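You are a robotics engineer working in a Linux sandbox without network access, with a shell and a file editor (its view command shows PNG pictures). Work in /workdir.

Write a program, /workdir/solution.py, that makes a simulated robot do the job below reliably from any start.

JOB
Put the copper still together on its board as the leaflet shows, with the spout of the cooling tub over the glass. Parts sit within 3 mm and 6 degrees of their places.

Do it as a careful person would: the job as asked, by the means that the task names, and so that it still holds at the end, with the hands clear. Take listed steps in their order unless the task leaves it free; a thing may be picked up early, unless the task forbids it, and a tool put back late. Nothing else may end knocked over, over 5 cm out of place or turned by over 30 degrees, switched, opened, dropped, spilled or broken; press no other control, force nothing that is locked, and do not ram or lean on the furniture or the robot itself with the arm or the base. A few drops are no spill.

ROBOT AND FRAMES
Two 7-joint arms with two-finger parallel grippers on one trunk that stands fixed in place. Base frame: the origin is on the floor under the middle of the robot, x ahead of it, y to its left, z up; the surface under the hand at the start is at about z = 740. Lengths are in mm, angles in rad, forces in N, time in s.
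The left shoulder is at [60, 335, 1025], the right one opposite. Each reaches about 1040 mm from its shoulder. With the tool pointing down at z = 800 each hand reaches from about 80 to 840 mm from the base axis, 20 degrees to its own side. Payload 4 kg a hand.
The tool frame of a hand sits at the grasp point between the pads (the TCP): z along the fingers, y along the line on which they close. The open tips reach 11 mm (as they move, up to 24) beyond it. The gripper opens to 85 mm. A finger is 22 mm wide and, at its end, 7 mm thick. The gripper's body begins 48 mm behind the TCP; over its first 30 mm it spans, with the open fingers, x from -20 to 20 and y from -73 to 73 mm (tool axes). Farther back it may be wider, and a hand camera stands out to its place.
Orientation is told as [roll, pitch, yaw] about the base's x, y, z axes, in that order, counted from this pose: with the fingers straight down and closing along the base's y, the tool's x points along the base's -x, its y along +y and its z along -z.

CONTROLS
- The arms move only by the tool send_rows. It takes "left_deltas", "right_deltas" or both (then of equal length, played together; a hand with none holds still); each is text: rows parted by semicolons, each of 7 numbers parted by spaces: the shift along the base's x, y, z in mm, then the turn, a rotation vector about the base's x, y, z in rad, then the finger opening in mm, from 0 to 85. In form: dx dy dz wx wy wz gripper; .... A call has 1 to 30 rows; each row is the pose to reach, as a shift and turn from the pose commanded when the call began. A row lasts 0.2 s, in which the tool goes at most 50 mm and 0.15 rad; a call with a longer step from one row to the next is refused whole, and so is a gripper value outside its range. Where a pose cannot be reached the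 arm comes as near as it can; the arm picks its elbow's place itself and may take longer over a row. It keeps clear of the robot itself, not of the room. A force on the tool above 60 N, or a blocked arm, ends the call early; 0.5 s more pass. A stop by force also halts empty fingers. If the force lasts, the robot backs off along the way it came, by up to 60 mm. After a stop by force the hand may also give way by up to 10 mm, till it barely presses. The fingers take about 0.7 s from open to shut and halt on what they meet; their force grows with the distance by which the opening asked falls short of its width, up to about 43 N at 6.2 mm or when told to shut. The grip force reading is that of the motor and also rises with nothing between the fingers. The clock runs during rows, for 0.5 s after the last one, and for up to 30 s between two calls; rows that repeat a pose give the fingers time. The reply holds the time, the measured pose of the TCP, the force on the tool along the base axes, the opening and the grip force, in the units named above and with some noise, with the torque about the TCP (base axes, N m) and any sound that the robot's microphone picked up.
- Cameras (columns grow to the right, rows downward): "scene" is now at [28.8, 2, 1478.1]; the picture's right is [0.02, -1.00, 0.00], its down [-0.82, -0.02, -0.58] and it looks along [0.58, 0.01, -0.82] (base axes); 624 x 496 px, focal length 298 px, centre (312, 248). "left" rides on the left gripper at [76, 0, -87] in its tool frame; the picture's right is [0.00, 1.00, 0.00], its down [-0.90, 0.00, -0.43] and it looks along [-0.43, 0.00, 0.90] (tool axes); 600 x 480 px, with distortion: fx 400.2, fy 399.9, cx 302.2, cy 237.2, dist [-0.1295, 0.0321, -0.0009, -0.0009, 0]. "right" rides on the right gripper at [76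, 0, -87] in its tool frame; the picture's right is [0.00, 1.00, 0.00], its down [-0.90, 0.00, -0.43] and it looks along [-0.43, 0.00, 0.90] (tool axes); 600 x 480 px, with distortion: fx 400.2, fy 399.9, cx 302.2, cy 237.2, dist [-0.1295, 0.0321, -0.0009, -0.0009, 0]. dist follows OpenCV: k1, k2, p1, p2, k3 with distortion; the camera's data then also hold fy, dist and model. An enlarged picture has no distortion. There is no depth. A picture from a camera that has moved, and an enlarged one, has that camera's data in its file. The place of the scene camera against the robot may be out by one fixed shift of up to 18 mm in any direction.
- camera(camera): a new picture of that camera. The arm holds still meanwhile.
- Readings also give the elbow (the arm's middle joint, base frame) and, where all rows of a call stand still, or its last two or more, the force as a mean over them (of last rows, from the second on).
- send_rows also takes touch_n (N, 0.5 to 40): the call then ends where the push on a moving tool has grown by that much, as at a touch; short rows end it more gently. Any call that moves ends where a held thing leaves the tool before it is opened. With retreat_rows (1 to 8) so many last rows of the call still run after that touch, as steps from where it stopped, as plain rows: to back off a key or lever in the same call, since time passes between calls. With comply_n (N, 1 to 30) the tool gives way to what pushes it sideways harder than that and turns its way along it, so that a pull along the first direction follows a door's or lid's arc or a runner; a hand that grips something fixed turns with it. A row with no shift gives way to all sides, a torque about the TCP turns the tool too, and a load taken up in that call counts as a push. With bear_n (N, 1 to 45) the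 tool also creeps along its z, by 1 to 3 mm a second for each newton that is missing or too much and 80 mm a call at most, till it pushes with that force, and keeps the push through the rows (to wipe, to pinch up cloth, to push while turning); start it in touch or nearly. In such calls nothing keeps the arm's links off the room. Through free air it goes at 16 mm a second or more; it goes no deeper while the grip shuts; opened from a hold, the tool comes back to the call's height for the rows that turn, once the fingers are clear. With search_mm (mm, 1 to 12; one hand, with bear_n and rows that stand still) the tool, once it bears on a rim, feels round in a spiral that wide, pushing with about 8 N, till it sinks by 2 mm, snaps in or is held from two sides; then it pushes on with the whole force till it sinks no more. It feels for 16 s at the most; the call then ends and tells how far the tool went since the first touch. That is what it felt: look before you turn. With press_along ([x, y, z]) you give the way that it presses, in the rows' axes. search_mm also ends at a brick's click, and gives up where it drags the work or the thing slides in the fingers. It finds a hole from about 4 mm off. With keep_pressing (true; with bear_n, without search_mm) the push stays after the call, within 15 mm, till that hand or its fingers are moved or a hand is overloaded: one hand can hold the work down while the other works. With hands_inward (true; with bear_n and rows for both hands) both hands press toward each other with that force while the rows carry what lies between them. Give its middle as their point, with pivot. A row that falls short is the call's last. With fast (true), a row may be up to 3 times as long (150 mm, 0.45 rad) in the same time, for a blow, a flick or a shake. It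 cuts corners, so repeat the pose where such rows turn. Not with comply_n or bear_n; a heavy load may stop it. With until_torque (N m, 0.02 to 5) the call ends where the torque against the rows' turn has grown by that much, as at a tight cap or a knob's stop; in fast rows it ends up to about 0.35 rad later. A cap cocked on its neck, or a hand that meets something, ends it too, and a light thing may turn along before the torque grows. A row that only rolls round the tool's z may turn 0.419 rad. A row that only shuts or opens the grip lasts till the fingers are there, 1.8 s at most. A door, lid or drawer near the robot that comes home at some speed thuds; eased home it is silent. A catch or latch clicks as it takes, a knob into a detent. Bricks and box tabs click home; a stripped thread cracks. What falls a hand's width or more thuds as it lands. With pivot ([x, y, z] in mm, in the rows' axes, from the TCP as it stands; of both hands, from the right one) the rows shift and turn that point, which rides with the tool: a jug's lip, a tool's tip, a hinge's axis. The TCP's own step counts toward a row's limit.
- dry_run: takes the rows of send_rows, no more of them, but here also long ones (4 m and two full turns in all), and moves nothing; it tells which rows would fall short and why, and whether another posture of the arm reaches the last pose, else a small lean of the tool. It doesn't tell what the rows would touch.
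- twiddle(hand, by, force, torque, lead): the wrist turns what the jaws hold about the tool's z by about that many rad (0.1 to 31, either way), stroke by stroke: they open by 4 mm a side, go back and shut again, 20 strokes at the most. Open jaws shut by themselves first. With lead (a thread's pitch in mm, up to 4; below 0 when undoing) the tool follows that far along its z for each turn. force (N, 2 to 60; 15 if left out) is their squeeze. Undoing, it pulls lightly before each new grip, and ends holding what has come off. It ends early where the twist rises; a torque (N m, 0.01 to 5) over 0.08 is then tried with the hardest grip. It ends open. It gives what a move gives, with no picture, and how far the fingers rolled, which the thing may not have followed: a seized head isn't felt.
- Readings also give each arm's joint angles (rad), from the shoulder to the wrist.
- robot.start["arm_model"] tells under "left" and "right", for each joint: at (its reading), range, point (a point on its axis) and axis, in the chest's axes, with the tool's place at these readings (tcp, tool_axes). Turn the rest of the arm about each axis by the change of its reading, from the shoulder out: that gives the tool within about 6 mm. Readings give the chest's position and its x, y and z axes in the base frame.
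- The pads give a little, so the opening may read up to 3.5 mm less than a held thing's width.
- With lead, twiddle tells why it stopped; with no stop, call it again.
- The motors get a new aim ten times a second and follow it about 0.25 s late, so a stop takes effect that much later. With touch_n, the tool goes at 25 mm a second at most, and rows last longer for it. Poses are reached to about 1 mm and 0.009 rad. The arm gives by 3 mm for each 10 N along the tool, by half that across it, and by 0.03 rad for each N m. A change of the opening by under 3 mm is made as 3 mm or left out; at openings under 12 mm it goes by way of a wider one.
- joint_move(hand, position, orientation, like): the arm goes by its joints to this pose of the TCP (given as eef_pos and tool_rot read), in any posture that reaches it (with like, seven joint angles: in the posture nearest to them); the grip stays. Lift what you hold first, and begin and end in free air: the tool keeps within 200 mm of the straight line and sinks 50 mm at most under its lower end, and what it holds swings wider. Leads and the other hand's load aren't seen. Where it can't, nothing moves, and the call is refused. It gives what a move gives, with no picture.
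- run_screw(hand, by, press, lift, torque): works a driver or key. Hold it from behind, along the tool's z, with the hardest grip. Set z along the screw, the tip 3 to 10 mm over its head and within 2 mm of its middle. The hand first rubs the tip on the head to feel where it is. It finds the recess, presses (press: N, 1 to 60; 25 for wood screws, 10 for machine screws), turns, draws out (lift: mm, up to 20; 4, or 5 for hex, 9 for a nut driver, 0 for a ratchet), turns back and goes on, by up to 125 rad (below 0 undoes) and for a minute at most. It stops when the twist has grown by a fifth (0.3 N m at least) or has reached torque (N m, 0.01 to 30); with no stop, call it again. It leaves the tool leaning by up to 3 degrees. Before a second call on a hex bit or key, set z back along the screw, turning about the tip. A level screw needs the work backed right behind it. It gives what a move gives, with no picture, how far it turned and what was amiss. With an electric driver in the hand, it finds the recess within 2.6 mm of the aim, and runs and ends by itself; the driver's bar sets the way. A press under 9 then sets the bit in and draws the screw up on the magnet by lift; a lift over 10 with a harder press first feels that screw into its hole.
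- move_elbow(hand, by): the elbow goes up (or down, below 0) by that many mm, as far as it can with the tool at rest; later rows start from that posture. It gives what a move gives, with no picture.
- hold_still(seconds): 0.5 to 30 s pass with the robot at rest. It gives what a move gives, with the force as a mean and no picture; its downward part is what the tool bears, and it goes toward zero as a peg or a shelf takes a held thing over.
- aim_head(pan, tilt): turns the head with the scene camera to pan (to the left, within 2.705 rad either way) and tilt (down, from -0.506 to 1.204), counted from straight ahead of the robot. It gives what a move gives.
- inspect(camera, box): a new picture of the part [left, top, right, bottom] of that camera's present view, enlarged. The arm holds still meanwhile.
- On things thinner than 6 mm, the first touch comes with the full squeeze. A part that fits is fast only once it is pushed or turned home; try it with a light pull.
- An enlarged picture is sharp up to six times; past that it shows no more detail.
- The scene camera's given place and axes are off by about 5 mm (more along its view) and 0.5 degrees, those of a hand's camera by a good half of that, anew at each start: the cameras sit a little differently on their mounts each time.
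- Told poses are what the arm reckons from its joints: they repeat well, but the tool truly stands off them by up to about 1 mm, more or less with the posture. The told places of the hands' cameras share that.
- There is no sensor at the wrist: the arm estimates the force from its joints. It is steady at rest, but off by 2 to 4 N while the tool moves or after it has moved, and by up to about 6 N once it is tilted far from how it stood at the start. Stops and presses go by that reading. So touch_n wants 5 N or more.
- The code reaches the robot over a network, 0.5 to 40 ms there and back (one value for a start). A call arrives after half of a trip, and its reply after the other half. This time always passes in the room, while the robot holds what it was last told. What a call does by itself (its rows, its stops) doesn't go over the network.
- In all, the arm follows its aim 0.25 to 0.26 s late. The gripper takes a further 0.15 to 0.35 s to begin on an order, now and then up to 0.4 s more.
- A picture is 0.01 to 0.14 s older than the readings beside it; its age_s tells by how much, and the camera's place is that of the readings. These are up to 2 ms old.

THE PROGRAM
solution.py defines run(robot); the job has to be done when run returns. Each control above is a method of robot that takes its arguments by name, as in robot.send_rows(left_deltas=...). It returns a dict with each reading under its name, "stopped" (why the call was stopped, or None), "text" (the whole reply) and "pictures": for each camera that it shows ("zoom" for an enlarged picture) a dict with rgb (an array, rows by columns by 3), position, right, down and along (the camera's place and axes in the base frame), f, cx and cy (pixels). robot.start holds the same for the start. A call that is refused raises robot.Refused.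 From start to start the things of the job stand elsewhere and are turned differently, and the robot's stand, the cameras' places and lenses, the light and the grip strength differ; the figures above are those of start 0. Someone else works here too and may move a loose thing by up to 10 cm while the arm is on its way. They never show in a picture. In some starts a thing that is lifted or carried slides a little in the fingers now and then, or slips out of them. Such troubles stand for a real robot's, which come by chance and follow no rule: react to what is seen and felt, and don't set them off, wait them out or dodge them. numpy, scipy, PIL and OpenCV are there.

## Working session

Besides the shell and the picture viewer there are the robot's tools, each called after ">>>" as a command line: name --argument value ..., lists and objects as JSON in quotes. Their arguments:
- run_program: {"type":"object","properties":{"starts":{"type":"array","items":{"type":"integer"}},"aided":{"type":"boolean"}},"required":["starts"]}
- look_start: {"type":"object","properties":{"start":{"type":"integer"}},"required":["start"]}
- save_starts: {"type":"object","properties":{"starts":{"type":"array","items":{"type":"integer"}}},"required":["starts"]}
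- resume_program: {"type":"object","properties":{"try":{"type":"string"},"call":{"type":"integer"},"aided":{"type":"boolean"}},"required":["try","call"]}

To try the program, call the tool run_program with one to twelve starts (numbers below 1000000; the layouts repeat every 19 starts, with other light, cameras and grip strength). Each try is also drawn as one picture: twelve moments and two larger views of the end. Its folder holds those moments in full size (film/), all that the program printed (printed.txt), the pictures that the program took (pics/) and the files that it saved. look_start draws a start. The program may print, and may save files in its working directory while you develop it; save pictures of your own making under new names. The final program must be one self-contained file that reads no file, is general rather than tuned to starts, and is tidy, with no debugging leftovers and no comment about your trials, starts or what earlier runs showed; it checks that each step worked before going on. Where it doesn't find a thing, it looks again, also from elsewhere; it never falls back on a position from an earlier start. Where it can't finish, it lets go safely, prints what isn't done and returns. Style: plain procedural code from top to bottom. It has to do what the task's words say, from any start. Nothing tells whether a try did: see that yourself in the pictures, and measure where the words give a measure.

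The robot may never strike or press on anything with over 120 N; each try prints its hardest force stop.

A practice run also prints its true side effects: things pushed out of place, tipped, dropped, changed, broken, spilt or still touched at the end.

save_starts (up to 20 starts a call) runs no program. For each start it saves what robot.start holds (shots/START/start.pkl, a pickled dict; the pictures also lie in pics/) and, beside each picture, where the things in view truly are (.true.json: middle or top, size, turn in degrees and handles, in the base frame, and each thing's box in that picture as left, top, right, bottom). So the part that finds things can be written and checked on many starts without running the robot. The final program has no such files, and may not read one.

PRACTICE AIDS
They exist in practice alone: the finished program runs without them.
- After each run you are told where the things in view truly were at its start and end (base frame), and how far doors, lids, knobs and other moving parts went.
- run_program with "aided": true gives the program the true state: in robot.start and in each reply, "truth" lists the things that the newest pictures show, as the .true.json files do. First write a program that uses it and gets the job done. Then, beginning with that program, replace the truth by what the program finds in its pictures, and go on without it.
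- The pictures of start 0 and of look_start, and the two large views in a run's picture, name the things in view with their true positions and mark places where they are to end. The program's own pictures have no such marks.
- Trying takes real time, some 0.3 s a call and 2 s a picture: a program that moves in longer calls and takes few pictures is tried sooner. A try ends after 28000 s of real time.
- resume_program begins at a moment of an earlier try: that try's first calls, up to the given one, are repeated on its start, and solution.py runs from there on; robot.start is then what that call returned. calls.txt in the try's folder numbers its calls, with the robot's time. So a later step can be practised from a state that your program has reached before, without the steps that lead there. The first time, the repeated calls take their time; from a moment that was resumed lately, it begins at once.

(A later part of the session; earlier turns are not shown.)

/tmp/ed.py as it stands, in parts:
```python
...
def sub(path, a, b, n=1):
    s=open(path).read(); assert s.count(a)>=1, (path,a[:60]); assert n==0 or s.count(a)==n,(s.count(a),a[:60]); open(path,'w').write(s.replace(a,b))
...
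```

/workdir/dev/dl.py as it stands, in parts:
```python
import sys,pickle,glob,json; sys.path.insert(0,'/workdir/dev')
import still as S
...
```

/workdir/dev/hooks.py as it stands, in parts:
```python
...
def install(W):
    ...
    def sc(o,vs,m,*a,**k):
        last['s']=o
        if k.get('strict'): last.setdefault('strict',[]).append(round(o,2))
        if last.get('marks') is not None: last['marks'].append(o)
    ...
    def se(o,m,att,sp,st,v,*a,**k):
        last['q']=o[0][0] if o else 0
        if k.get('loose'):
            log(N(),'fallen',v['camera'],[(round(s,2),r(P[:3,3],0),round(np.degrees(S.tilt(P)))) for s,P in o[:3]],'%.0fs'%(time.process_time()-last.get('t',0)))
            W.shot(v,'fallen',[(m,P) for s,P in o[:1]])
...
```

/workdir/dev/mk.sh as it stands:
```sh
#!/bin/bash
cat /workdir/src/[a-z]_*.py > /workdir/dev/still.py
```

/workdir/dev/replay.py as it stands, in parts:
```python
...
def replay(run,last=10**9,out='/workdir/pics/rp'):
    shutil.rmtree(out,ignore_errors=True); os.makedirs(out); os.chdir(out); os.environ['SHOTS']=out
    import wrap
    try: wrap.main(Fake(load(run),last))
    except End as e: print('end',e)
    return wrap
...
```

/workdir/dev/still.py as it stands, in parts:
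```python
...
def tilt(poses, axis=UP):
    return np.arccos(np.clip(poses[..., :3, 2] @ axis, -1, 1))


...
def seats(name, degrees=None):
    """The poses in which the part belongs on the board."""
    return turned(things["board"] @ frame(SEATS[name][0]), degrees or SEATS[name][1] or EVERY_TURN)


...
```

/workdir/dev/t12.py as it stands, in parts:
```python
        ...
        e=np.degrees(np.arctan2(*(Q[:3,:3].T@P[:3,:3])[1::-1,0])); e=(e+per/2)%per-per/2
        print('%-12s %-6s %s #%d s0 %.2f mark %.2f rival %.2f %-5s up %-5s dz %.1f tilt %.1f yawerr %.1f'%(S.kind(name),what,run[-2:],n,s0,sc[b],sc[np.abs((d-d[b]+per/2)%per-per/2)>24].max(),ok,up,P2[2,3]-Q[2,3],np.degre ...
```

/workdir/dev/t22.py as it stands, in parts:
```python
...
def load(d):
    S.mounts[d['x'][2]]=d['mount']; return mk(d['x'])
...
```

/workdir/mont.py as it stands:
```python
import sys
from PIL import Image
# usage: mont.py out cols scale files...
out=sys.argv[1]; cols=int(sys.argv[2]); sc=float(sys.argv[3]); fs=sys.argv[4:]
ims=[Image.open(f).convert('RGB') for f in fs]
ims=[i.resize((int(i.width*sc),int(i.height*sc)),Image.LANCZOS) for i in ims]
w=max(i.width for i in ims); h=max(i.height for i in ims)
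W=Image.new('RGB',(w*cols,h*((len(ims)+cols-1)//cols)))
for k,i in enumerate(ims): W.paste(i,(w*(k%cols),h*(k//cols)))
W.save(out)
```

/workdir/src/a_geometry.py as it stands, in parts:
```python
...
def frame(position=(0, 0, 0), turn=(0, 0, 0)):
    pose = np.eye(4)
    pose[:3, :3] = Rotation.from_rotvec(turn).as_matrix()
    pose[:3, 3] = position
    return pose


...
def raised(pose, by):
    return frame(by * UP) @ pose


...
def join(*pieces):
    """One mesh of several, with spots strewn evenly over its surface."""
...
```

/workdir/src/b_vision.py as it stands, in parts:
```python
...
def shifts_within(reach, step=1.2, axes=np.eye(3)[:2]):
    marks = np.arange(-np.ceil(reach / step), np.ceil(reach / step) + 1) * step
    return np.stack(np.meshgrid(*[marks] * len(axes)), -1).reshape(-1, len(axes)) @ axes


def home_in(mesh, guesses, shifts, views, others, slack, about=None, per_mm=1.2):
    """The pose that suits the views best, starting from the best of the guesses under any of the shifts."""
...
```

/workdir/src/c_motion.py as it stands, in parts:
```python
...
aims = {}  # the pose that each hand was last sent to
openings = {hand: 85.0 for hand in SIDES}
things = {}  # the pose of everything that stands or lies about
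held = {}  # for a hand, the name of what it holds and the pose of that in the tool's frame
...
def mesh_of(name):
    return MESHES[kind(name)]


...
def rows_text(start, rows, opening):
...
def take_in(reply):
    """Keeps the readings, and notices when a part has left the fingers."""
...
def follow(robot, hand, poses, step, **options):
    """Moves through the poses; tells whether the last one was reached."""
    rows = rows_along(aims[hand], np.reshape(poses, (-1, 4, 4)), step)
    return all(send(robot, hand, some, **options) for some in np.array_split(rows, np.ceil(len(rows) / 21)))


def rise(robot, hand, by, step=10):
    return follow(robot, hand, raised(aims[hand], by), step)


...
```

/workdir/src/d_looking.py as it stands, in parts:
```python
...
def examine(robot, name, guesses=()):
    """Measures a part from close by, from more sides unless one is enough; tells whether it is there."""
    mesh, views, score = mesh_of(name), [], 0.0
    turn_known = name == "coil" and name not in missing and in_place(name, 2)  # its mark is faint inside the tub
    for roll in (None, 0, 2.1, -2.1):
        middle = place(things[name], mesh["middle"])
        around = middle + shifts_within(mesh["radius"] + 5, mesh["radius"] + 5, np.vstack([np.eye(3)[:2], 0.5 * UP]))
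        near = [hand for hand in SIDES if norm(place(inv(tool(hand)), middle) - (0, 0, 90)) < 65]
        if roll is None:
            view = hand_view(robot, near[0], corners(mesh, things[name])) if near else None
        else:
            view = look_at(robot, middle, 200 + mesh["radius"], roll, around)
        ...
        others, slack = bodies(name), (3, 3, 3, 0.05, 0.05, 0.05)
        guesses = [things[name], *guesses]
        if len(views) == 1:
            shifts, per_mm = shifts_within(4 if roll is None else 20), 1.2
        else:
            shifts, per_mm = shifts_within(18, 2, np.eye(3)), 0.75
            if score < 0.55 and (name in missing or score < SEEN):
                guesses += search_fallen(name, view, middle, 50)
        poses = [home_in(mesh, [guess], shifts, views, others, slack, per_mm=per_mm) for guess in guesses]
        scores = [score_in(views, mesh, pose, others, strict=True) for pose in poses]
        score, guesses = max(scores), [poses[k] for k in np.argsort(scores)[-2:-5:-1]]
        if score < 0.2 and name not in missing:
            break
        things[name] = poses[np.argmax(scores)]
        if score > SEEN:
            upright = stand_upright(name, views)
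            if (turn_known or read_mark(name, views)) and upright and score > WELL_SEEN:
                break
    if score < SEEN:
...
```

```bash
cd /workdir && for s in 54 57 58 59; do echo == $s; grep -h "PRINT\|VERDICT\|mounts\|False [0-9] views\|fallen" runs/020_start$s/log.txt | cut -c1-230; done; grep -n "joint_move" runs/020_*/calls.txt | cut -c1-300; grep -h "inhand.*change\|still" runs/020_start54/log.txt | cut -c1-150 | sed -n 7,30p
```

```text
== 54
mounts {'scene': ([14.4, 30.6, -11.5], [0.2, -0.1, 0.0]), 'left': ([0.4, 3.2, 0.1], [0.5, -0.1, 0.0]), 'right': ([-3.6, -4.3, -0.7], [0.0, -0.0, -0.0])} board ([455.4, -124.6, 740.0], [-0.0, -0.0, -94.1])
#319 examine tub False 1 views [np.float64(0.06)]
#508 PRINT The still is put together.
VERDICT ok burn 0.4/0 trip 1.0/0 trip 0.1/1 boil 1.0/0 siev 2.1/0 head 1.0/0 glas 0.8/0 tub 0.9/0 coil 0.7/0 neck 1.7/0 ther 2.0/1 rss 342 t 635
== 57
mounts {'scene': ([4.4, 20.2, -5.6], [0.3, -0.1, -0.3]), 'left': ([1.0, -1.8, -2.0], [0.3, -0.1, -0.1]), 'right': ([-1.8, -1.1, 2.3], [0.0, -0.1, 0.3])} board ([495.3, 104.0, 740.0], [-0.0, 0.0, -92.9])
#135 PRINT Trying again: the tripod 2 is not where it was
#142 fallen right [(np.float64(0.34), [410.0, -490.0, 740.0], 0), (np.float64(0.25), [434.0, -488.0, 809.0], 148), (np.float64(0.24), [442.0, -487.0, 812.0], 143)] 2s
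#202 PRINT Trying again: the boiler slipped out of the fingers
#536 PRINT The still is put together.
VERDICT ok burn 0.1/0 trip 0.2/1 trip 0.5/0 boil 0.5/0 siev 1.3/0 head 1.4/0 glas 0.8/0 tub 1.0/1 coil 1.3/1 neck 2.4/0 ther 2.0/0 rss 328 t 634
== 58
mounts {'scene': ([-8.9, 14.5, -1.1], [0.5, -0.2, -0.2]), 'left': ([-0.2, -0.4, 0.5], [0.1, 0.1, 0.0]), 'right': ([0.8, -0.1, -6.9], [-0.1, -0.1, -0.0])} board ([708.3, 58.0, 740.0], [0.0, -0.0, 91.7])
#66 PRINT Trying again: the burner is not where it was
#264 fallen left [(np.float64(0.46), [709.0, -33.0, 892.0], 166), (np.float64(0.4), [710.0, -36.0, 885.0], 97), (np.float64(0.39), [713.0, -41.0, 880.0], 107)] 2s
#269 fallen left [(np.float64(0.39), [705.0, -38.0, 896.0], 171), (np.float64(0.38), [719.0, -31.0, 878.0], 105), (np.float64(0.37), [705.0, -37.0, 895.0], 170)] 2s
#269 examine sieve False 4 views [np.float64(0.39), np.float64(0.3), np.float64(0.28), np.float64(0.06), np.float64(0.1), np.float64(0.08), np.float64(0.09), np.float64(0.24), np.float64(0.05), np.float64(0.1), np.float64(0.07), n
#567 PRINT The still is put together.
VERDICT ok burn 0.3/0 trip 1.2/0 trip 0.4/0 boil 1.7/0 siev 1.9/0 head 1.4/0 glas 0.6/0 tub 1.8/1 coil 0.7/0 neck 2.2/0 ther 2.5/2 rss 343 t 720
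== 59
mounts {'scene': ([-9.1, 5.0, -0.8], [0.4, -0.1, 0.3]), 'left': ([2.5, 0.8, 1.0], [0.2, 0.1, 0.2]), 'right': ([0.3, 0.3, -6.4], [0.2, -0.1, 0.1])} board ([396.9, -41.2, 740.0], [-0.0, -0.0, -87.9])
#224 PRINT Trying again: the sieve slipped out of the fingers
#409 PRINT Trying again: the coil is not where it was
#424 fallen right [(np.float64(0.62), [562.0, -110.0, 740.0], 1), (np.float64(0.59), [563.0, -110.0, 736.0], 1), (np.float64(0.58), [562.0, -110.0, 735.0], 2)] 10s
#546 PRINT The still is put together.
VERDICT ok burn 0.3/0 trip 0.8/0 trip 0.7/0 boil 2.0/0 siev 1.2/0 head 0.8/0 glas 1.1/0 tub 0.8/0 coil 0.7/3 neck 1.4/0 ther 1.0/2 rss 346 t 671
runs/020_start54/calls.txt:10:10 23.5 s joint_move
#151 inhand tripod 2 0.77 change ([-0.2, 0.1, -0.3], [-0.5, -0.1, 0.2]) ([-1.6, 1.0, -0.1], 120.0)
#155 inhand tripod 2 0.69 change ([0.3, -0.4, 0.1], [-0.1, -0.0, -0.2]) ([-1.3, 0.4, 0.8], 120.0)
#157 still 0.57 change ([-1.4, -0.9, 0.0], [-0.0, -0.0, -0.4]) ([-1.0, 0.6, 0.0], -0.0)
#188 inhand boiler 0.67 change ([1.1, -0.2, -0.4], [0.1, 0.0, 0.1]) ([-0.8, 0.5, 1.0], 28.0)
#192 inhand boiler 0.66 change ([0.1, -0.4, -0.0], [-0.0, 0.0, 0.1]) ([-0.3, 0.6, 1.1], 27.0)
#194 still 0.55 change ([1.9, 1.3, -0.0], [-0.0, 0.0, 0.2]) ([0.2, -1.4, 0.0], -0.0)
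#223 inhand sieve 0.66 change ([0.8, 0.1, -0.4], [0.1, 0.2, 0.0]) ([1.0, 0.4, -0.1], 164.0)
#227 inhand sieve 0.64 change ([0.4, -0.6, -0.2], [-0.0, 0.1, 0.0]) ([1.3, -0.3, 0.5], 164.0)
#229 still 0.53 change ([0.4, 1.1, -0.0], [-0.0, -0.0, 0.3]) ([1.2, -1.8, 0.0], 0.0)
#262 inhand head 0.75 change ([-0.2, -0.7, -0.1], [-0.3, -0.1, 0.0]) ([-0.8, 0.8, -0.2], 144.0)
#267 inhand head 0.74 change ([0.5, 0.1, 0.1], [-0.0, 0.0, 0.0]) ([-0.4, 0.9, 0.3], 144.0)
#269 still 0.61 change ([-1.8, -2.3, 0.0], [-0.0, 0.0, -0.5]) ([-1.0, 0.1, 0.0], -0.0)
#298 inhand glass 0.57 change ([-0.2, -1.2, -0.1], [-0.7, -0.1, -0.1]) ([-0.8, 1.3, -0.0], 117.0)
#303 inhand glass 0.53 change ([0.6, -0.0, -2.6], [3.7, -3.3, 0.0]) ('TILT 5/5 mid', [-1.1, 1.1, -0.6])
#305 still 0.68 change ([-0.7, 0.2, 0.0], [-0.0, -0.0, -0.1]) ([-0.7, 0.8, 0.0], -1.0)
#347 inhand tub 0.69 change ([-0.3, 0.6, -0.1], [0.7, -0.1, 1.4]) ([0.5, 0.9, 0.7], -1.0)
#351 inhand tub 0.70 change ([-0.2, -0.8, 0.1], [0.1, -0.1, 0.1]) ([-0.1, 0.9, 0.9], -1.0)
#353 still 0.48 change ([0.3, 0.2, -0.0], [-0.0, -0.0, 0.1]) ([-0.6, 0.5, 0.0], -0.0)
#405 inhand coil 0.65 change ([-0.0, -1.5, -0.3], [-0.1, -0.1, -0.1]) ([-0.9, 1.3, 0.5], -0.0)
#410 inhand coil 0.50 change ([0.2, 1.1, -0.2], [-0.0, 0.1, -0.1]) ([-0.4, -0.2, 0.8], -0.0)
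#412 still 0.57 change ([0.2, -0.3, -0.0], [-0.0, -0.0, 0.2]) ([-0.9, 0.4, 0.0], -0.0)
#441 inhand neck 0.38 change ([-0.2, -1.8, -0.2], [-0.5, 0.1, 0.5]) ([-1.1, -0.1, 0.0], -0.0)
#445 inhand neck 0.63 change ([0.4, 0.3, -0.1], [0.3, 0.1, -0.2]) ([-1.5, 1.0, -0.4], -0.0)
#447 still 0.56 change ([0.2, -0.5, -0.0], [0.0, 0.0, 0.1]) ([-1.4, 0.2, 0.0], -0.0)
```

```bash
cd /workdir && grep -v "^  #" runs/020_start58/log.txt | sed 's/np.float64//g' | awk -F'[# ]' '$2>=235 && $2<=300 || /mark/&&0' | cut -c1-260; echo; grep -v "^  #" runs/020_start59/log.txt | sed 's/np.float64//g' | awk -F'[# ]' '$2>=395 && $2<=450 || $2>=215 && $2<=260' | cut -c1-260; echo;  grep -v "^  #" runs/020_start57/log.txt | sed 's/np.float64//g' | awk -F'[# ]' '$2>=130 && $2<=150 || $2>=200 && $2<=240' | cut -c1-260
```

```text
#240 inhand sieve 0.80 change ([-0.1, 0.8, -0.1], [0.1, -0.1, 0.2]) ([0.1, -0.9, 0.4], 4.0)
#240 PLAN sieve 0 left 13 depth 16.5 tipz 24.7 lean [0.35, 0.35] span/bend/roll/twist [[526.0, 663.0], [0.6, 1.0], [1.3, 0.0], [0.5, 0.0]]  0.1s
#244 inhand sieve 0.64 change ([0.2, 0.1, 0.1], [-0.0, -0.1, -0.1]) ([-0.6, -0.7, 0.5], 5.0)
#246 still 0.67 change ([-0.2, 0.2, -0.0], [-0.0, 0.0, -0.0]) ([-0.8, 0.5, -0.0], -0.0)
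#254 PUT sieve
#264 fallen left [((0.46), [709.0, -33.0, 892.0], 166), ((0.4), [710.0, -36.0, 885.0], 97), ((0.39), [713.0, -41.0, 880.0], 107)] 2s
#269 fallen left [((0.39), [705.0, -38.0, 896.0], 171), ((0.38), [719.0, -31.0, 878.0], 105), ((0.37), [705.0, -37.0, 895.0], 170)] 2s
#269 examine sieve False 4 views [(0.39), (0.3), (0.28), (0.06), (0.1), (0.08), (0.09), (0.24), (0.05), (0.1), (0.07), (0.07), (0.08), (0.07), (0.05)]
#273 seek sieve left False 0.00 
#277 examine sieve True 1 views [(0.58)] ([710.2, -36.1, 874.0], [0.0, -0.0, 91.6]) ([-0.8, -0.1, 1.0], 140.0) off ([0.4, 0.7, 0.0], [-0.0, 0.0, -0.1])
#281 examine head True 1 views [(0.74)] ([559.0, 213.5, 740.0], [0.0, -0.0, 0.4]) ([-0.0, -0.5, 0.0], 10.0) off 
#281 PLAN head 0 right 24 depth 10 tipz 61.5 lean [0.35, 0.35] span/bend/roll/twist [[642.0, 657.0], [0.8, 1.1], [-0.5, -0.5], [-0.2, -0.2]]  0.4s
#288 track head right True 0.71 ([559.9, 214.0, 740.0], [0.0, 0.0, 0.3]) ([0.9, -0.0, -0.0], 10.0)
#292 track head right True 0.70 ([559.8, 213.8, 740.0], [0.0, 0.0, 0.3]) ([0.8, -0.2, -0.0], 10.0)
#299 inhand head 0.71 change ([0.4, 0.2, -0.5], [0.2, -0.1, 0.1]) ([0.6, -0.2, 0.1], 10.0)
#299 PLAN head 0 right 24 depth 10 tipz 61.0 lean [0.35, 0.36] span/bend/roll/twist [[645.0, 655.0], [0.8, 1.1], [-0.5, -0.5], [-0.2, -0.2]]  0.1s

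#215 track sieve left True 0.68 ([253.7, 94.4, 740.0], [-0.0, 0.0, 0.3]) ([-0.3, 0.4, 0.0], -17.0)
#222 inhand sieve 0.67 change ([0.2, -0.3, -0.5], [-0.3, 0.2, 0.1]) ([-0.2, 0.8, 0.1], -17.0)
#222 PLAN sieve 0 left 13 depth 16.5 tipz 22.1 lean [0.17, 0.17] span/bend/roll/twist [[374.0, 532.0], [0.7, 1.2], [-0.1, -0.0], [0.0, 0.0]]  0.1s
#224 PRINT Trying again: the sieve slipped out of the fingers
#238 review [] [0.67, 0.65, 0.72, 0.55, 0.69, 0.63, 0.77, 0.66]
#242 seek sieve left True 0.68 ([264.7, 108.7, 740.0], [-0.0, -0.0, 0.1])
#246 examine sieve True 1 views [(0.69)] ([265.8, 109.4, 740.0], [-0.0, 0.0, 0.3]) ([-1.2, 0.4, 0.0], -22.0) off 
#246 PLAN sieve 0 right 13 depth 16.5 tipz 22.0 lean [0.0, 0.0] span/bend/roll/twist [[495.0, 551.0], [0.7, 1.1], [0.7, 0.7], [0.0, -0.0]]  0.7s
#254 track sieve right True 0.74 ([266.4, 108.9, 740.0], [0.0, 0.0, 0.4]) ([-0.6, -0.1, 0.0], -22.0)
#258 track sieve right True 0.71 ([266.6, 109.0, 740.0], [0.0, 0.0, 0.4]) ([-0.4, -0.0, 0.0], -22.0)
#405 examine coil True 3 views [(0.48), (0.56), (0.58)] ([603.5, -79.9, 740.0], [0.0, -0.0, 119.3]) ([0.5, 1.1, 0.0], -2.0) off 
#405 PLAN coil 0 right 24 depth 69.4 tipz 78.0 lean [0.0, 0.0] span/bend/roll/twist [[614.0, 463.0], [1.1, 0.9], [-1.5, 1.0], [0.0, -0.0]]  0.5s
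#409 track coil right False 0.04 ([603.5, -79.9, 740.0], [0.0, -0.0, 119.3]) ([41.5, 31.1, 0.0], 1.0)
#409 PRINT Trying again: the coil is not where it was
#416 seek coil right True 0.56 ([561.7, -110.6, 740.0], [0.0, -0.0, 90.9])
#424 fallen right [((0.62), [562.0, -110.0, 740.0], 1), ((0.59), [563.0, -110.0, 736.0], 1), ((0.58), [562.0, -110.0, 735.0], 2)] 10s
#429 examine coil True 3 views [(0.52), (0.55), (0.53), (0.51), (0.53), (0.54), (0.56), (0.55), (0.51), (0.53)] ([562.0, -109.9, 740.0], [-0.0, -0.0, 117.1]) ([-0.0, 1.1, 0.0], -1.0) off 
#429 PLAN coil 0 right 24 depth 69.4 tipz 78.0 lean [0.0, 0.0] span/bend/roll/twist [[564.0, 463.0], [1.0, 0.9], [-1.5, 1.0], [0.0, -0.0]]  0.6s
#433 track coil right True 0.62 ([562.3, -110.0, 740.0], [0.0, 0.0, 116.2]) ([0.3, 1.0, 0.0], -2.0)
#437 track coil right True 0.59 ([562.5, -109.5, 740.0], [0.0, 0.0, 116.0]) ([0.5, 1.5, 0.0], -2.0)
#444 inhand coil 0.66 change ([0.4, -1.2, -0.2], [-0.4, -0.0, -0.1]) ([-0.2, 0.3, 0.4], -2.0)
#444 PLAN coil 0 right 24 depth 69.4 tipz 77.9 lean [0.01, 0.01] span/bend/roll/twist [[570.0, 464.0], [1.0, 0.9], [-1.5, 1.0], [-0.0, 0.0]]  0.1s
#449 inhand coil 0.62 change ([0.0, 0.6, 0.3], [0.2, 0.1, 0.1]) ([-0.5, 0.2, 1.0], -2.0)

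#131 examine tripod 2 True 1 views [(0.76)] ([377.5, -400.5, 740.0], [0.0, 0.0, 60.3]) ([-1.7, -0.4, 0.0], 0.0) off 
#131 PLAN tripod 2 0 right 8.1 depth 8 tipz 30.3 lean [0.17, 0.17] span/bend/roll/twist [[367.0, 642.0], [0.6, 1.3], [0.2, -0.1], [-0.1, 0.0]]  0.3s
#135 track tripod 2 right False 0.04 ([377.5, -400.5, 740.0], [0.0, 0.0, 60.3]) ([-35.8, 89.6, 0.0], -1.0)
#135 PRINT Trying again: the tripod 2 is not where it was
#142 seek tripod 2 right False 0.34 
#142 fallen right [((0.34), [410.0, -490.0, 740.0], 0), ((0.25), [434.0, -488.0, 809.0], 148), ((0.24), [442.0, -487.0, 812.0], 143)] 2s
#146 examine tripod 2 True 1 views [(0.74), (0.26), (0.24), (0.64)] ([411.6, -489.9, 740.0], [0.0, 0.0, 61.0]) ([-1.7, 0.3, 0.0], -0.0) off 
#146 PLAN tripod 2 0 right 8.1 depth 8 tipz 30.0 lean [0.0, 0.0] span/bend/roll/twist [[428.0, 632.0], [0.6, 1.1], [-0.9, -1.6], [-0.0, -0.0]]  0.6s
#150 track tripod 2 right True 0.72 ([411.8, -489.9, 740.0], [0.0, 0.0, 61.0]) ([-1.5, 0.3, 0.0], -0.0)
#200 inhand boiler 0.66 change ([-0.3, -0.3, 0.0], [-0.1, -0.1, 0.1]) ([-0.4, -0.1, -0.0], 76.0)
#200 PLAN boiler 0 left 58 depth 7 tipz 66.4 lean [0.0, 0.01] span/bend/roll/twist [[618.0, 492.0], [1.1, 0.9], [-0.7, -0.8], [0.0, 0.0]]  0.0s
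#202 PRINT Trying again: the boiler slipped out of the fingers
#214 review [] [0.53, 0.68, 0.68, 0.68, 0.71, 0.54, 0.78, 0.63, 0.66, 0.67]
#218 seek boiler left True 0.46 ([666.6, 311.5, 740.0], [-0.0, 0.0, -0.2])
#222 examine boiler True 1 views [(0.65)] ([666.1, 312.1, 740.0], [-0.0, 0.0, -0.9]) ([0.1, -0.9, 0.0], 161.0) off 
#222 PLAN boiler 0 left 58 depth 7 tipz 66.5 lean [0.0, 0.0] span/bend/roll/twist [[617.0, 492.0], [1.1, 0.9], [-0.5, -0.5], [-0.0, -0.0]]  0.3s
#226 track boiler left True 0.68 ([665.7, 312.4, 740.0], [-0.0, 0.0, -0.9]) ([-0.3, -0.6, 0.0], 161.0)
#230 track boiler left True 0.64 ([665.5, 312.3, 740.0], [-0.0, 0.0, -1.2]) ([-0.5, -0.7, 0.0], 161.0)
#237 inhand boiler 0.66 change ([0.6, -0.0, -0.6], [-0.1, 0.1, 0.2]) ([0.4, -0.7, 0.1], 161.0)
#237 PLAN boiler 0 left 58 depth 7 tipz 66.0 lean [0.0, 0.0] span/bend/roll/twist [[620.0, 492.0], [1.1, 0.9], [-0.5, -0.5], [0.0, 0.0]]  0.1s
```

```bash
cd /workdir && export OMP_NUM_THREADS=1 && python dev/replay.py 020_start58 278; ls pics/rp | tail -12; python mont.py pics/m.png 3 0.9 pics/rp/0269_examine*.png pics/rp/0277_ex*.png pics/rp/0264_fa*.png
```

```text
end at 279: send_rows
0233_track_sieve.png
0240_inhand_sieve.png
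0244_inhand_sieve.png
0246_still.png
0264_fallen.png
0269_examine0_sieve.png
0269_examine1_sieve.png
0269_examine2_sieve.png
0269_examine3_sieve.png
0269_fallen.png
0277_examine0_sieve.png
log.txt
```

View /workdir/pics/m.png

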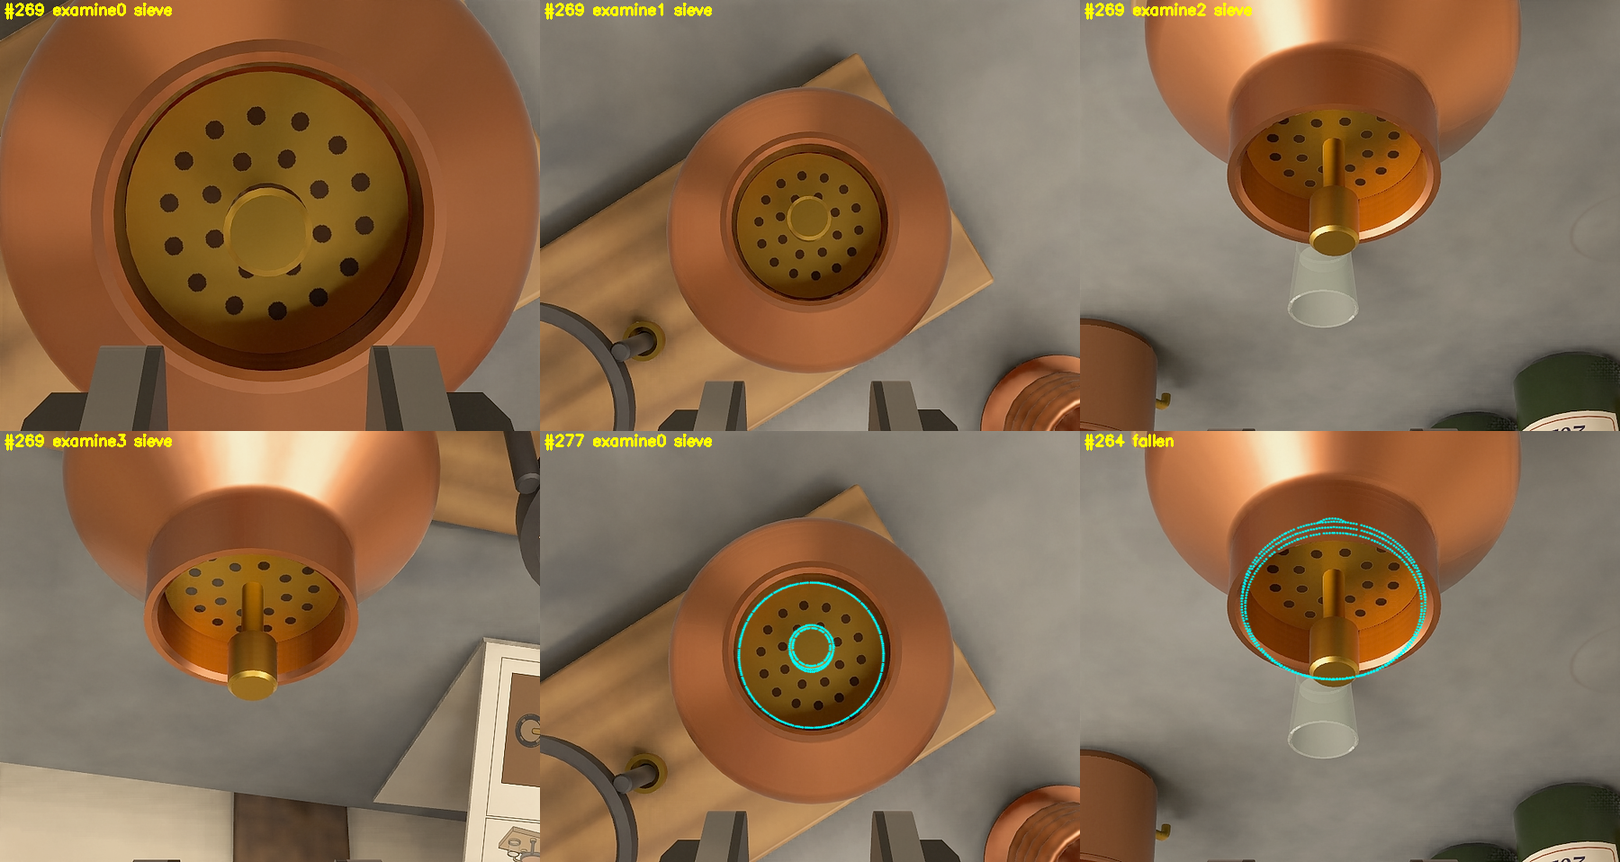

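```bash
cd /workdir && export OMP_NUM_THREADS=1 && cat > dev/t25.py <<'E'
"""stop at an examine and pickle the state: t25.py RUN NAME FIRSTCALL LASTCALL"""
import sys; sys.path.insert(0,'/workdir/dev')
import replay,pickle,numpy as np
import still as S
from dl import *
run,name,a,b=sys.argv[1],sys.argv[2],int(sys.argv[3]),int(sys.argv[4])
import wrap
f0=S.score_in; keep={}
def sc(views,mesh,pose,others,*x,**k):
    o=f0(views,mesh,pose,others,*x,**k)
    if k.get('strict') and a<=wrap.NP[0]<=b:
        D=inv(S.seats(name)[0])@pose
        print(wrap.NP[0],len(views),'%.2f'%o,D[:3,3],'tilt %.1f'%np.degrees(tilt(D)),'each',[float(round(f0([v],mesh,pose,others,*x,**k),2)) for v in views],'plain %.2f'%f0(views,mesh,pose,others))
        keep.update(views=[{k:w for k,w in v.items() if isinstance(k,str)} for v in views],things=dict(S.things),mounts=dict(S.mounts),greys=dict(S.greys))
    return o
S.score_in=sc
replay.replay(run,b)
pickle.dump(keep,open('/tmp/state.pkl','wb'))
E
python dev/t25.py 020_start58 sieve 255 269
```

```text
256 1 0.39 [ 0.49  0.48 -0.67] tilt 0.2 each [0.39] plain 0.66
260 2 0.30 [-0.01  0.41 15.67] tilt 3.1 each [0.15, 0.42] plain 0.56
264 3 0.28 [ 0.68  1.11 11.88] tilt 1.3 each [0.14, 0.43, 0.11] plain 0.46
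264 3 0.06 [ 1.22  1.05 18.08] tilt 171.6 each [0.06, 0.0, 0.02] plain 0.46
264 3 0.10 [-2.21  2.06  9.96] tilt 99.0 each [0.09, 0.07, 0.13] plain 0.16
264 3 0.08 [-11.71  -3.37   0.94] tilt 109.6 each [0.06, 0.01, 0.19] plain 0.30
264 3 0.09 [ 1.34  0.89 19.8 ] tilt 170.9 each [0.06, 0.0, 0.09] plain 0.49
269 4 0.24 [ 0.66  1.12 11.73] tilt 1.6 each [0.16, 0.42, 0.11, 0.05] plain 0.43
269 4 0.05 [-17.54  -1.76  -1.77] tilt 100.0 each [0.02, 0.01, 0.18, 0.05] plain 0.20
269 4 0.10 [ 1.75  1.73 18.39] tilt 170.0 each [0.1, 0.0, 0.02, 0.08] plain 0.42
269 4 0.07 [-11.76  -4.31  -0.05] tilt 110.9 each [0.09, 0.02, 0.05, 0.06] plain 0.29
269 4 0.07 [ 1.    0.79 14.86] tilt 175.2 each [0.11, 0.0, 0.04, 0.01] plain 0.44
269 4 0.08 [  6.11 -14.49  -0.6 ] tilt 104.5 each [0.02, 0.08, 0.05, 0.17] plain 0.23
269 4 0.07 [ 1.01  2.89 17.99] tilt 168.6 each [0.04, 0.0, 0.08, 0.03] plain 0.40
269 4 0.05 [ 0.65  1.31 15.35] tilt 174.8 each [0.06, 0.0, 0.04, 0.01] plain 0.43
end at 270: dry_run
```

```bash
cd /workdir && export OMP_NUM_THREADS=1 && cat > /tmp/e.py <<'E'
import sys; sys.path.insert(0,'/workdir/dev')
from ed import *
a,b,c,d,e=['/workdir/src/'+n for n in ('a_geometry.py','b_vision.py','c_motion.py','d_looking.py','e_steps.py')]
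sub(d,'''    mesh, views, score = mesh_of(name), [], 0.0
''','''    mesh, first, views, score = mesh_of(name), things[name], [], 0.0
''')
sub(d,'''        poses = [home_in(mesh, [guess], shifts, views, others, slack, per_mm=per_mm) for guess in guesses]
''','''        poses = [home_in(mesh, [guess], shifts, views, others, slack, per_mm=per_mm) for guess in guesses]
        poses.append(home_in(mesh, [first], shifts_within(2), views, others, slack))
''')
E
python /tmp/e.py && dev/mk.sh && sed -i 's/np.float64//' dev/hooks.py && sed -i "s/append(round(o,2))/append(round(float(o),2))/; s/\[(round(s,2),r(P/[(round(float(s),2),r(P/" dev/hooks.py && cat > dev/mode.py <<'E'
"""practice only: makes parts fall"""
import json,numpy as np
def install(W,around):
    S=W.S; cfg=json.load(open('/workdir/dev/mode.json')); st={}
    if cfg.get('only') and W.SHOTS[0] is None and False: return
    f0=S.send
    def send(robot,hand,rows,**o):
        if not st:
            rng=st['rng']=np.random.default_rng(int(abs(sum(robot.start['left_eef_pos']))*10)+cfg.get('seed',0))
            names=cfg.get('parts') or list(S.SEATS)
            st['todo']=set(rng.choice(names,min(cfg['count'],len(names)),replace=False)); W.log('DROPS',st['todo'])
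        if hand in S.held and S.held[hand][0] in st['todo'] and len(rows)>5 and not o:
            rng=st['rng']; name=S.held[hand][0]; st['todo'].discard(name)
            k=int(rng.integers(1,max(2,len(rows)*cfg.get('far',1))))
            rows=rows[:k+3]
            if cfg.get('tilt'):
                a=rng.uniform(0,2*np.pi); P=S.raised(S.aims[hand],50); P=S.frame(P[:3,3])@S.frame(turn=cfg['tilt']*np.array([np.cos(a),np.sin(a),0]))@S.frame(-P[:3,3])@P
                S.rise(robot,hand,50); S.follow(robot,hand,P,30); rows=np.array([S.aims[hand]]*4); k=0
            t=S.rows_text(S.aims[hand],rows,0).split(';')
            t=[x if j<k-1 else ' '.join(x.split()[:6]+[str(min(85,S.openings[hand]+30))]) for j,x in enumerate(t)]
            rep=dict(robot.send_rows(**{hand+'_deltas':';'.join(t)})); rep['stopped']='left the tool'
            W.log('#%d DROP'%W.NP[0],name,W.r(rep[hand+'_eef_pos'],0))
            S.take_in(rep)
        return f0(robot,hand,rows,**o)
    S.send=send
E
echo '{"count":4,"far":0.9}' > dev/mode.json
```

```text
(no output)
```

>>> run_program --starts '[60,61,62,63,64,65]' --aided true

```text
start 60: the program ran to its end; ended at 719 s after 628 calls; force stops 0; side effects: none; picture: runs/021_start60/film.png
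truly, at the start (base frame, mm): still board middle [475.0, 2.0, 753.0], turned 96.0 degrees; spirit burner middle [391.0, 480.0, 758.0], turned 160.0 degrees; iron tripod middle [381.0, 310.0, 767.0], turned -6.0 degrees; iron tripod middle [320.0, -289.0, 767.0], turned -175.0 degrees; copper boiler middle [562.0, 412.0, 783.0], turned 88.0 degrees; brass sieve middle [305.0, 182.0, 759.0], turned 9.0 degrees; onion head middle [580.0, 256.0, 777.0], turned 69.0 degrees; tasting glass middle [436.0, -438.0, 762.0], turned 155.0 degrees; cooling tub middle [733.0, -331.0, 781.0], turned 171.0 degrees; copper coil middle [659.0, -166.0, 792.0], turned 100.0 degrees; swan neck middle [339.0, -1.0, 799.0], turned -94.0 degrees; dial thermometer middle [449.0, -319.0, 754.0], turned 12.0 degrees; thermometer rest middle [330.0, -160.0, 749.0], turned -90.0 degrees; pipe rest middle [339.0, -1.0, 768.0], turned -94.0 degrees; leaflet middle [827.0, 192.0, 873.0], turned -96.0 degrees
truly, at the end (base frame, mm): still board middle [475.0, 2.0, 753.0], turned 96.0 degrees; iron tripod middle [470.0, 53.0, 785.0], turned -83.0 degrees; iron tripod middle [482.0, -92.0, 785.0], turned -174.0 degrees; copper boiler middle [486.0, -92.0, 847.0], turned 33.0 degrees; onion head middle [487.0, -92.0, 917.0], turned 34.0 degrees; tasting glass middle [461.0, 134.0, 780.0], turned -156.0 degrees; cooling tub middle [467.0, 70.0, 845.0], turned 100.0 degrees; copper coil middle [469.0, 57.0, 868.0], turned 97.0 degrees; swan neck middle [478.0, -17.0, 957.0], turned 97.0 degrees; dial thermometer middle [484.0, -65.0, 1009.0], turned 96.0 degrees
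VERDICT ok burn 2.1/0 trip 1.1/0 trip 0.3/1 boil 1.3/0 siev 1.5/0 head 2.2/0 gla

start 61: the program ran to its end; ended at 1092 s after 765 calls; force stops 0; side effects: none; picture: runs/021_start61/film.png
truly, at the start (base frame, mm): still board middle [471.0, 8.0, 753.0], turned -88.0 degrees; spirit burner middle [322.0, 420.0, 758.0], turned -154.0 degrees; iron tripod middle [368.0, 283.0, 767.0], turned -20.0 degrees; iron tripod middle [398.0, -284.0, 767.0], turned -162.0 degrees; copper boiler middle [467.0, 425.0, 783.0], turned 88.0 degrees; brass sieve middle [340.0, 168.0, 759.0], turned -160.0 degrees; onion head middle [558.0, 252.0, 777.0], turned -73.0 degrees; tasting glass middle [547.0, -404.0, 762.0], turned -103.0 degrees; cooling tub middle [742.0, -342.0, 781.0], turned 2.0 degrees; copper coil middle [597.0, -238.0, 792.0], turned -65.0 degrees; swan neck middle [325.0, -7.0, 799.0], turned -89.0 degrees; dial thermometer middle [620.0, -112.0, 754.0], turned -35.0 degrees; thermometer rest middle [330.0, -160.0, 749.0], turned -90.0 degrees; leaflet middle [766.0, 315.0, 873.0], turned -95.0 degrees; pipe rest middle [325.0, -7.0, 768.0], turned -89.0 degrees
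truly, at the end (base frame, mm): still board middle [471.0, 8.0, 753.0], turned -88.0 degrees; spirit burner middle [468.0, 103.0, 776.0], turned 149.0 degrees; iron tripod middle [472.0, 104.0, 785.0], turned 2.0 degrees; iron tripod middle [470.0, -48.0, 785.0], turned -148.0 degrees; copper boiler middle [468.0, 104.0, 847.0], turned 44.0 degrees; onion head middle [469.0, 103.0, 917.0], turned -87.0 degrees; tasting glass middle [476.0, -124.0, 780.0], turned -73.0 degrees; cooling tub middle [474.0, -60.0, 845.0], turned -89.0 degrees; copper coil middle [473.0, -47.0, 868.0], turned -88.0 degrees; swan neck middle [378.0, -59.0, 760.0], turned -77.0 degrees; dial thermometer middle [620.0, -112.0, 754.0], turned -35.0 degrees
VERDICT BAD ['neck', 'thermometer'] burn 0.3/0 trip 1.2/0 trip 0.9/0 boil 1.2/0

start 62: the program ran to its end; ended at 673 s after 560 calls; force stops 0; side effects: none; picture: runs/021_start62/film.png
truly, at the start (base frame, mm): still board middle [472.0, 80.0, 753.0], turned -89.0 degrees; spirit burner middle [329.0, 342.0, 758.0], turned 4.0 degrees; iron tripod middle [297.0, 508.0, 767.0], turned -148.0 degrees; iron tripod middle [422.0, -235.0, 767.0], turned -127.0 degrees; copper boiler middle [603.0, 409.0, 783.0], turned 173.0 degrees; brass sieve middle [349.0, 268.0, 759.0], turned -121.0 degrees; onion head middle [619.0, 188.0, 777.0], turned -54.0 degrees; tasting glass middle [303.0, -184.0, 762.0], turned 153.0 degrees; cooling tub middle [627.0, -327.0, 781.0], turned -147.0 degrees; copper coil middle [621.0, -146.0, 792.0], turned -60.0 degrees; swan neck middle [314.0, 79.0, 799.0], turned -97.0 degrees; dial thermometer middle [590.0, 47.0, 754.0], turned -78.0 degrees; leaflet middle [826.0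, 339.0, 873.0], turned -96.0 degrees; pipe rest middle [314.0, 79.0, 768.0], turned -97.0 degrees; thermometer rest middle [330.0, -60.0, 749.0], turned -90.0 degrees
truly, at the end (base frame, mm): still board middle [472.0, 80.0, 753.0], turned -88.0 degrees; iron tripod middle [470.0, 24.0, 785.0], turned -148.0 degrees; copper boiler middle [470.0, 175.0, 847.0], turned 106.0 degrees; onion head middle [470.0, 175.0, 917.0], turned -67.0 degrees; tasting glass middle [476.0, -27.0, 779.0], turned -3.0 degrees; cooling tub middle [627.0, -327.0, 781.0], turned -147.0 degrees; copper coil middle [621.0, -146.0, 792.0], turned -60.0 degrees; swan neck middle [314.0, 79.0, 799.0], turned -97.0 degrees; dial thermometer middle [590.0, 47.0, 754.0], turned -78.0 degrees; thermometer rest middle [330.0, -60.0, 749.0], turned -90.0 degrees; pipe rest middle [314.0, 79.0, 768.0], turned -97.0 degrees
VERDICT BAD ['glass', 'tub', 'coil', 'neck', 'thermometer'] burn 1.0/0 trip 1.6/

start 63: the program ran to its end; ended at 1550 s after 1130 calls; force stops 0; side effects: none; picture: runs/021_start63/film.png
truly, at the start (base frame, mm): still board middle [415.0, -51.0, 753.0], turned -90.0 degrees; spirit burner middle [496.0, 435.0, 758.0], turned -151.0 degrees; iron tripod middle [324.0, 286.0, 767.0], turned -125.0 degrees; iron tripod middle [283.0, -396.0, 767.0], turned 143.0 degrees; copper boiler middle [496.0, 231.0, 783.0], turned 167.0 degrees; brass sieve middle [264.0, 121.0, 759.0], turned 70.0 degrees; onion head middle [553.0, 42.0, 777.0], turned -90.0 degrees; tasting glass middle [316.0, -533.0, 762.0], turned 83.0 degrees; cooling tub middle [451.0, -402.0, 781.0], turned -103.0 degrees; copper coil middle [604.0, -129.0, 792.0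], turned 90.0 degrees; swan neck middle [270.0, -27.0, 799.0], turned -95.0 degrees; dial thermometer middle [299.0, -289.0, 754.0], turned -170.0 degrees; leaflet middle [761.0, 197.0, 873.0], turned -86.0 degrees; cider bottle middle [830.0, -470.0, 890.0], turned -133.0 degrees; cider bottle middle [800.0, -580.0, 890.0], turned -129.0 degrees; pipe rest middle [270.0, -27.0, 768.0], turned -95.0 degrees
truly, at the end (base frame, mm): still board middle [415.0, -51.0, 753.0], turned -90.0 degrees; iron tripod middle [413.0, 41.0, 785.0], turned -120.0 degrees; iron tripod middle [411.0, -107.0, 785.0], turned -150.0 degrees; copper boiler middle [415.0, 45.0, 847.0], turned 139.0 degrees; onion head middle [415.0, 44.0, 917.0], turned -74.0 degrees; tasting glass middle [415.0, -183.0, 780.0], turned 61.0 degrees; cooling tub middle [415.0, -119.0, 845.0], turned -90.0 degrees; copper coil middle [414.0, -106.0, 868.0], turned -91.0 degrees; swan neck middle [415.0, -31.0, 957.0], turned -90.0 degrees; dial thermometer middle [415.0, 18.0, 1009.0], turned -90.0 degrees
VERDICT ok burn 1.0/0 trip 0.2/0 trip 1.2/0 boil 1.1/0 siev 1.4/0 head 0.5/0 gla

start 64: the program ran to its end; ended at 738 s after 523 calls; force stops 0; side effects: none; picture: runs/021_start64/film.png
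truly, at the start (base frame, mm): still board middle [449.0, -120.0, 753.0], turned 89.0 degrees; spirit burner middle [400.0, 361.0, 758.0], turned 158.0 degrees; iron tripod middle [372.0, 240.0, 767.0], turned -95.0 degrees; iron tripod middle [407.0, -395.0, 767.0], turned 86.0 degrees; copper boiler middle [549.0, 235.0, 783.0], turned 75.0 degrees; brass sieve middle [454.0, 119.0, 759.0], turned -2.0 degrees; onion head middle [602.0, 1.0, 777.0], turned 83.0 degrees; tasting glass middle [443.0, -529.0, 762.0], turned 136.0 degrees; cooling tub middle [715.0, -420.0, 781.0], turned 137.0 degrees; copper coil middle [610.0, -125.0, 792.0], turned 109.0 degrees; swan neck middle [309.0, -20.0, 799.0], turned -98.0 degrees; dial thermometer middle [316.0, -363.0, 754.0], turned 34.0 degrees; pipe rest middle [309.0, -20.0, 768.0], turned -98.0 degrees; cider bottle middle [850.0, -630.0, 890.0], turned -129.0 degrees; cider bottle middle [880.0, -520.0, 890.0], turned -133.0 degrees; leaflet middle [750.0, 276.0, 873.0], turned -94.0 degrees
truly, at the end (base frame, mm): still board middle [447.0, -119.0, 753.0], turned 90.0 degrees; iron tripod middle [448.0, -69.0, 785.0], turned -90.0 degrees; iron tripod middle [449.0, -211.0, 785.0], turned 60.0 degrees; copper boiler middle [447.0, -215.0, 847.0], turned 30.0 degrees; brass sieve middle [463.0, -59.0, 772.0], turned -50.0 degrees; onion head middle [602.0, 1.0, 777.0], turned 83.0 degrees; tasting glass middle [443.0, -529.0, 762.0], turned 136.0 degrees; cooling tub middle [715.0, -420.0, 781.0], turned 137.0 degrees; copper coil middle [610.0, -125.0, 792.0], turned 109.0 degrees; swan neck middle [309.0, -20.0, 799.0], turned -98.0 degrees; dial thermometer middle [316.0, -363.0, 754.0], turned 34.0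 degrees
VERDICT BAD ['sieve', 'head', 'glass', 'tub', 'coil', 'neck', 'thermometer'] bur

start 65: the program ran to its end; ended at 1254 s after 855 calls; force stops 0; side effects: none; picture: runs/021_start65/film.png
truly, at the start (base frame, mm): still board middle [453.0, 2.0, 753.0], turned -92.0 degrees; spirit burner middle [437.0, 250.0, 758.0], turned 83.0 degrees; iron tripod middle [311.0, 324.0, 767.0], turned -171.0 degrees; iron tripod middle [351.0, -279.0, 767.0], turned 104.0 degrees; copper boiler middle [473.0, 463.0, 783.0], turned 109.0 degrees; brass sieve middle [592.0, 50.0, 759.0], turned -165.0 degrees; onion head middle [613.0, -128.0, 777.0], turned -74.0 degrees; tasting glass middle [416.0, -408.0, 762.0], turned -7.0 degrees; cooling tub middle [606.0, -400.0, 781.0], turned -156.0 degrees; copper coil middle [576.0, -255.0, 792.0], turned 103.0 degrees; swan neck middle [339.0, 38.0, 799.0], turned -90.0 degrees; dial thermometer middle [430.0, -504.0, 754.0], turned 47.0 degrees; pipe rest middle [339.0, 38.0, 768.0], turned -90.0 degrees; thermometer rest middle [330.0, -160.0, 749.0], turned -90.0 degrees; leaflet middle [775.0, 386.0, 873.0], turned -91.0 degrees; cider bottle middle [850.0, -530.0, 890.0], turned -129.0 degrees
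truly, at the end (base frame, mm): still board middle [453.0, 2.0, 753.0], turned -92.0 degrees; spirit burner middle [457.0, 98.0, 776.0], turned 52.0 degrees; iron tripod middle [455.0, 100.0, 785.0], turned 118.0 degrees; iron tripod middle [451.0, -49.0, 785.0], turned 88.0 degrees; copper boiler middle [457.0, 97.0, 847.0], turned 26.0 degrees; brass sieve middle [457.0, 96.0, 892.0], turned -167.0 degrees; onion head middle [457.0, 96.0, 917.0], turned -61.0 degrees; tasting glass middle [448.0, -131.0, 780.0], turned -4.0 degrees; cooling tub middle [450.0, -67.0, 845.0], turned -93.0 degrees; copper coil middle [451.0, -53.0, 868.0], turned -93.0 degrees; swan neck middle [339.0, -61.0, 756.0], turned -83.0 degrees; dial thermometer middle [430.0, -504.0, 754.0], turned 47.0 degrees
VERDICT BAD ['neck', 'thermometer'] burn 1.3/0 trip 0.4/0 trip 0.4/0 boil 0.8/0
```

```bash
cd /workdir && cat > dev/brief.sh <<'E'
#!/bin/bash
# brief.sh RUN [from to]
grep -v "^  #" /workdir/runs/$1*/log.txt | grep -v "^   mark" | awk -F'[# ]' -v a=${2:-0} -v b=${3:-99999} '($2>=a && $2<=b) || !/^#/' | cut -c1-${4:-200}
E
chmod +x dev/brief.sh; for s in 60 61 62 63 64 65; do echo == $s; grep -h "PRINT\|DROP\|Traceback\|Error" runs/021_start$s/log.txt | cut -c1-130 | uniq -c -f1 | head -24; done
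```

```text
== 60
      1 DROPS {np.str_('burner'), np.str_('tripod 2'), np.str_('head'), np.str_('boiler')}
      1 #76 DROP burner [414.0, 362.0, 857.0]
      1 #76 PRINT Trying again: the burner slipped out of the fingers
      1 #191 DROP tripod 2 [417.0, 196.0, 826.0]
      1 #191 PRINT Trying again: the tripod 2 slipped out of the fingers
      1 #264 DROP boiler [393.0, 200.0, 873.0]
      1 #264 PRINT Trying again: the boiler slipped out of the fingers
      1 #371 DROP head [561.0, -18.0, 968.0]
      1 #371 PRINT Trying again: the head slipped out of the fingers
      1 #530 PRINT Trying again: the coil has turned in the fingers
      1 #628 PRINT The still is put together.
== 61
      1 DROPS {np.str_('sieve'), np.str_('neck'), np.str_('tripod 2'), np.str_('thermometer')}
      1 #151 DROP tripod 2 [517.0, -33.0, 840.0]
      1 #151 PRINT Trying again: the tripod 2 slipped out of the fingers
      1 #269 DROP sieve [368.0, 154.0, 915.0]
      1 #269 PRINT Trying again: the sieve slipped out of the fingers
      1 #500 DROP neck [373.0, -42.0, 941.0]
      1 #500 PRINT Trying again: the neck slipped out of the fingers
     15 #533 PRINT Trying again: there is no way to move the neck
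      1 #765 PRINT Not in place: neck, thermometer
== 62
      1 DROPS {np.str_('tub'), np.str_('tripod 1'), np.str_('neck'), np.str_('glass')}
      1 #113 DROP tripod 1 [454.0, 273.0, 866.0]
      1 #113 PRINT Trying again: the tripod 1 slipped out of the fingers
      1 #236 PRINT Trying again: the boiler slipped out of the fingers
      1 #298 PRINT Trying again: the sieve is not where it was
      1 #398 DROP glass [476.0, -54.0, 827.0]
      1 #398 PRINT Trying again: the glass slipped out of the fingers
     18 #506 PRINT Trying again: the left hand has no way there
      1 #560 PRINT The hands could not be taken away.
      1 #560 PRINT Not in place: glass, tub, coil, neck, thermometer
== 63
      1 DROPS {np.str_('tripod 2'), np.str_('coil'), np.str_('glass'), np.str_('sieve')}
      1 #149 DROP tripod 2 [378.0, -94.0, 840.0]
      1 #149 PRINT Trying again: the tripod 2 slipped out of the fingers
      1 #283 DROP sieve [398.0, 56.0, 956.0]
      1 #283 PRINT Trying again: the sieve slipped out of the fingers
      1 #312 PRINT Trying again: there is no way to move the sieve
      1 #560 DROP glass [398.0, -240.0, 900.0]
      1 #560 PRINT Trying again: the glass slipped out of the fingers
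      1 #937 DROP coil [641.0, -66.0, 873.0]
      2 #937 PRINT Trying again: the coil slipped out of the fingers
      1 #1130 PRINT The still is put together.
== 64
      1 DROPS {np.str_('neck'), np.str_('glass'), np.str_('tub'), np.str_('sieve')}
      1 #258 DROP sieve [424.0, -126.0, 955.0]
      1 #258 PRINT Trying again: the sieve slipped out of the fingers
     15 #290 PRINT Trying again: there is no way to move the sieve
      1 #523 PRINT Not in place: sieve, head, glass, tub, coil, neck, thermometer
== 65
      1 DROPS {np.str_('burner'), np.str_('boiler'), np.str_('glass'), np.str_('neck')}
      1 #73 DROP burner [451.0, 119.0, 817.0]
      1 #73 PRINT Trying again: the burner slipped out of the fingers
      1 #278 DROP boiler [456.0, 97.0, 917.0]
      1 #278 PRINT Trying again: the boiler slipped out of the fingers
      1 #433 DROP glass [441.0, -177.0, 831.0]
      1 #433 PRINT Trying again: the glass slipped out of the fingers
      1 #592 DROP neck [338.0, -67.0, 902.0]
      1 #592 PRINT Trying again: the neck slipped out of the fingers
     15 #622 PRINT Trying again: there is no way to move the neck
      1 #855 PRINT Not in place: neck, thermometer
```

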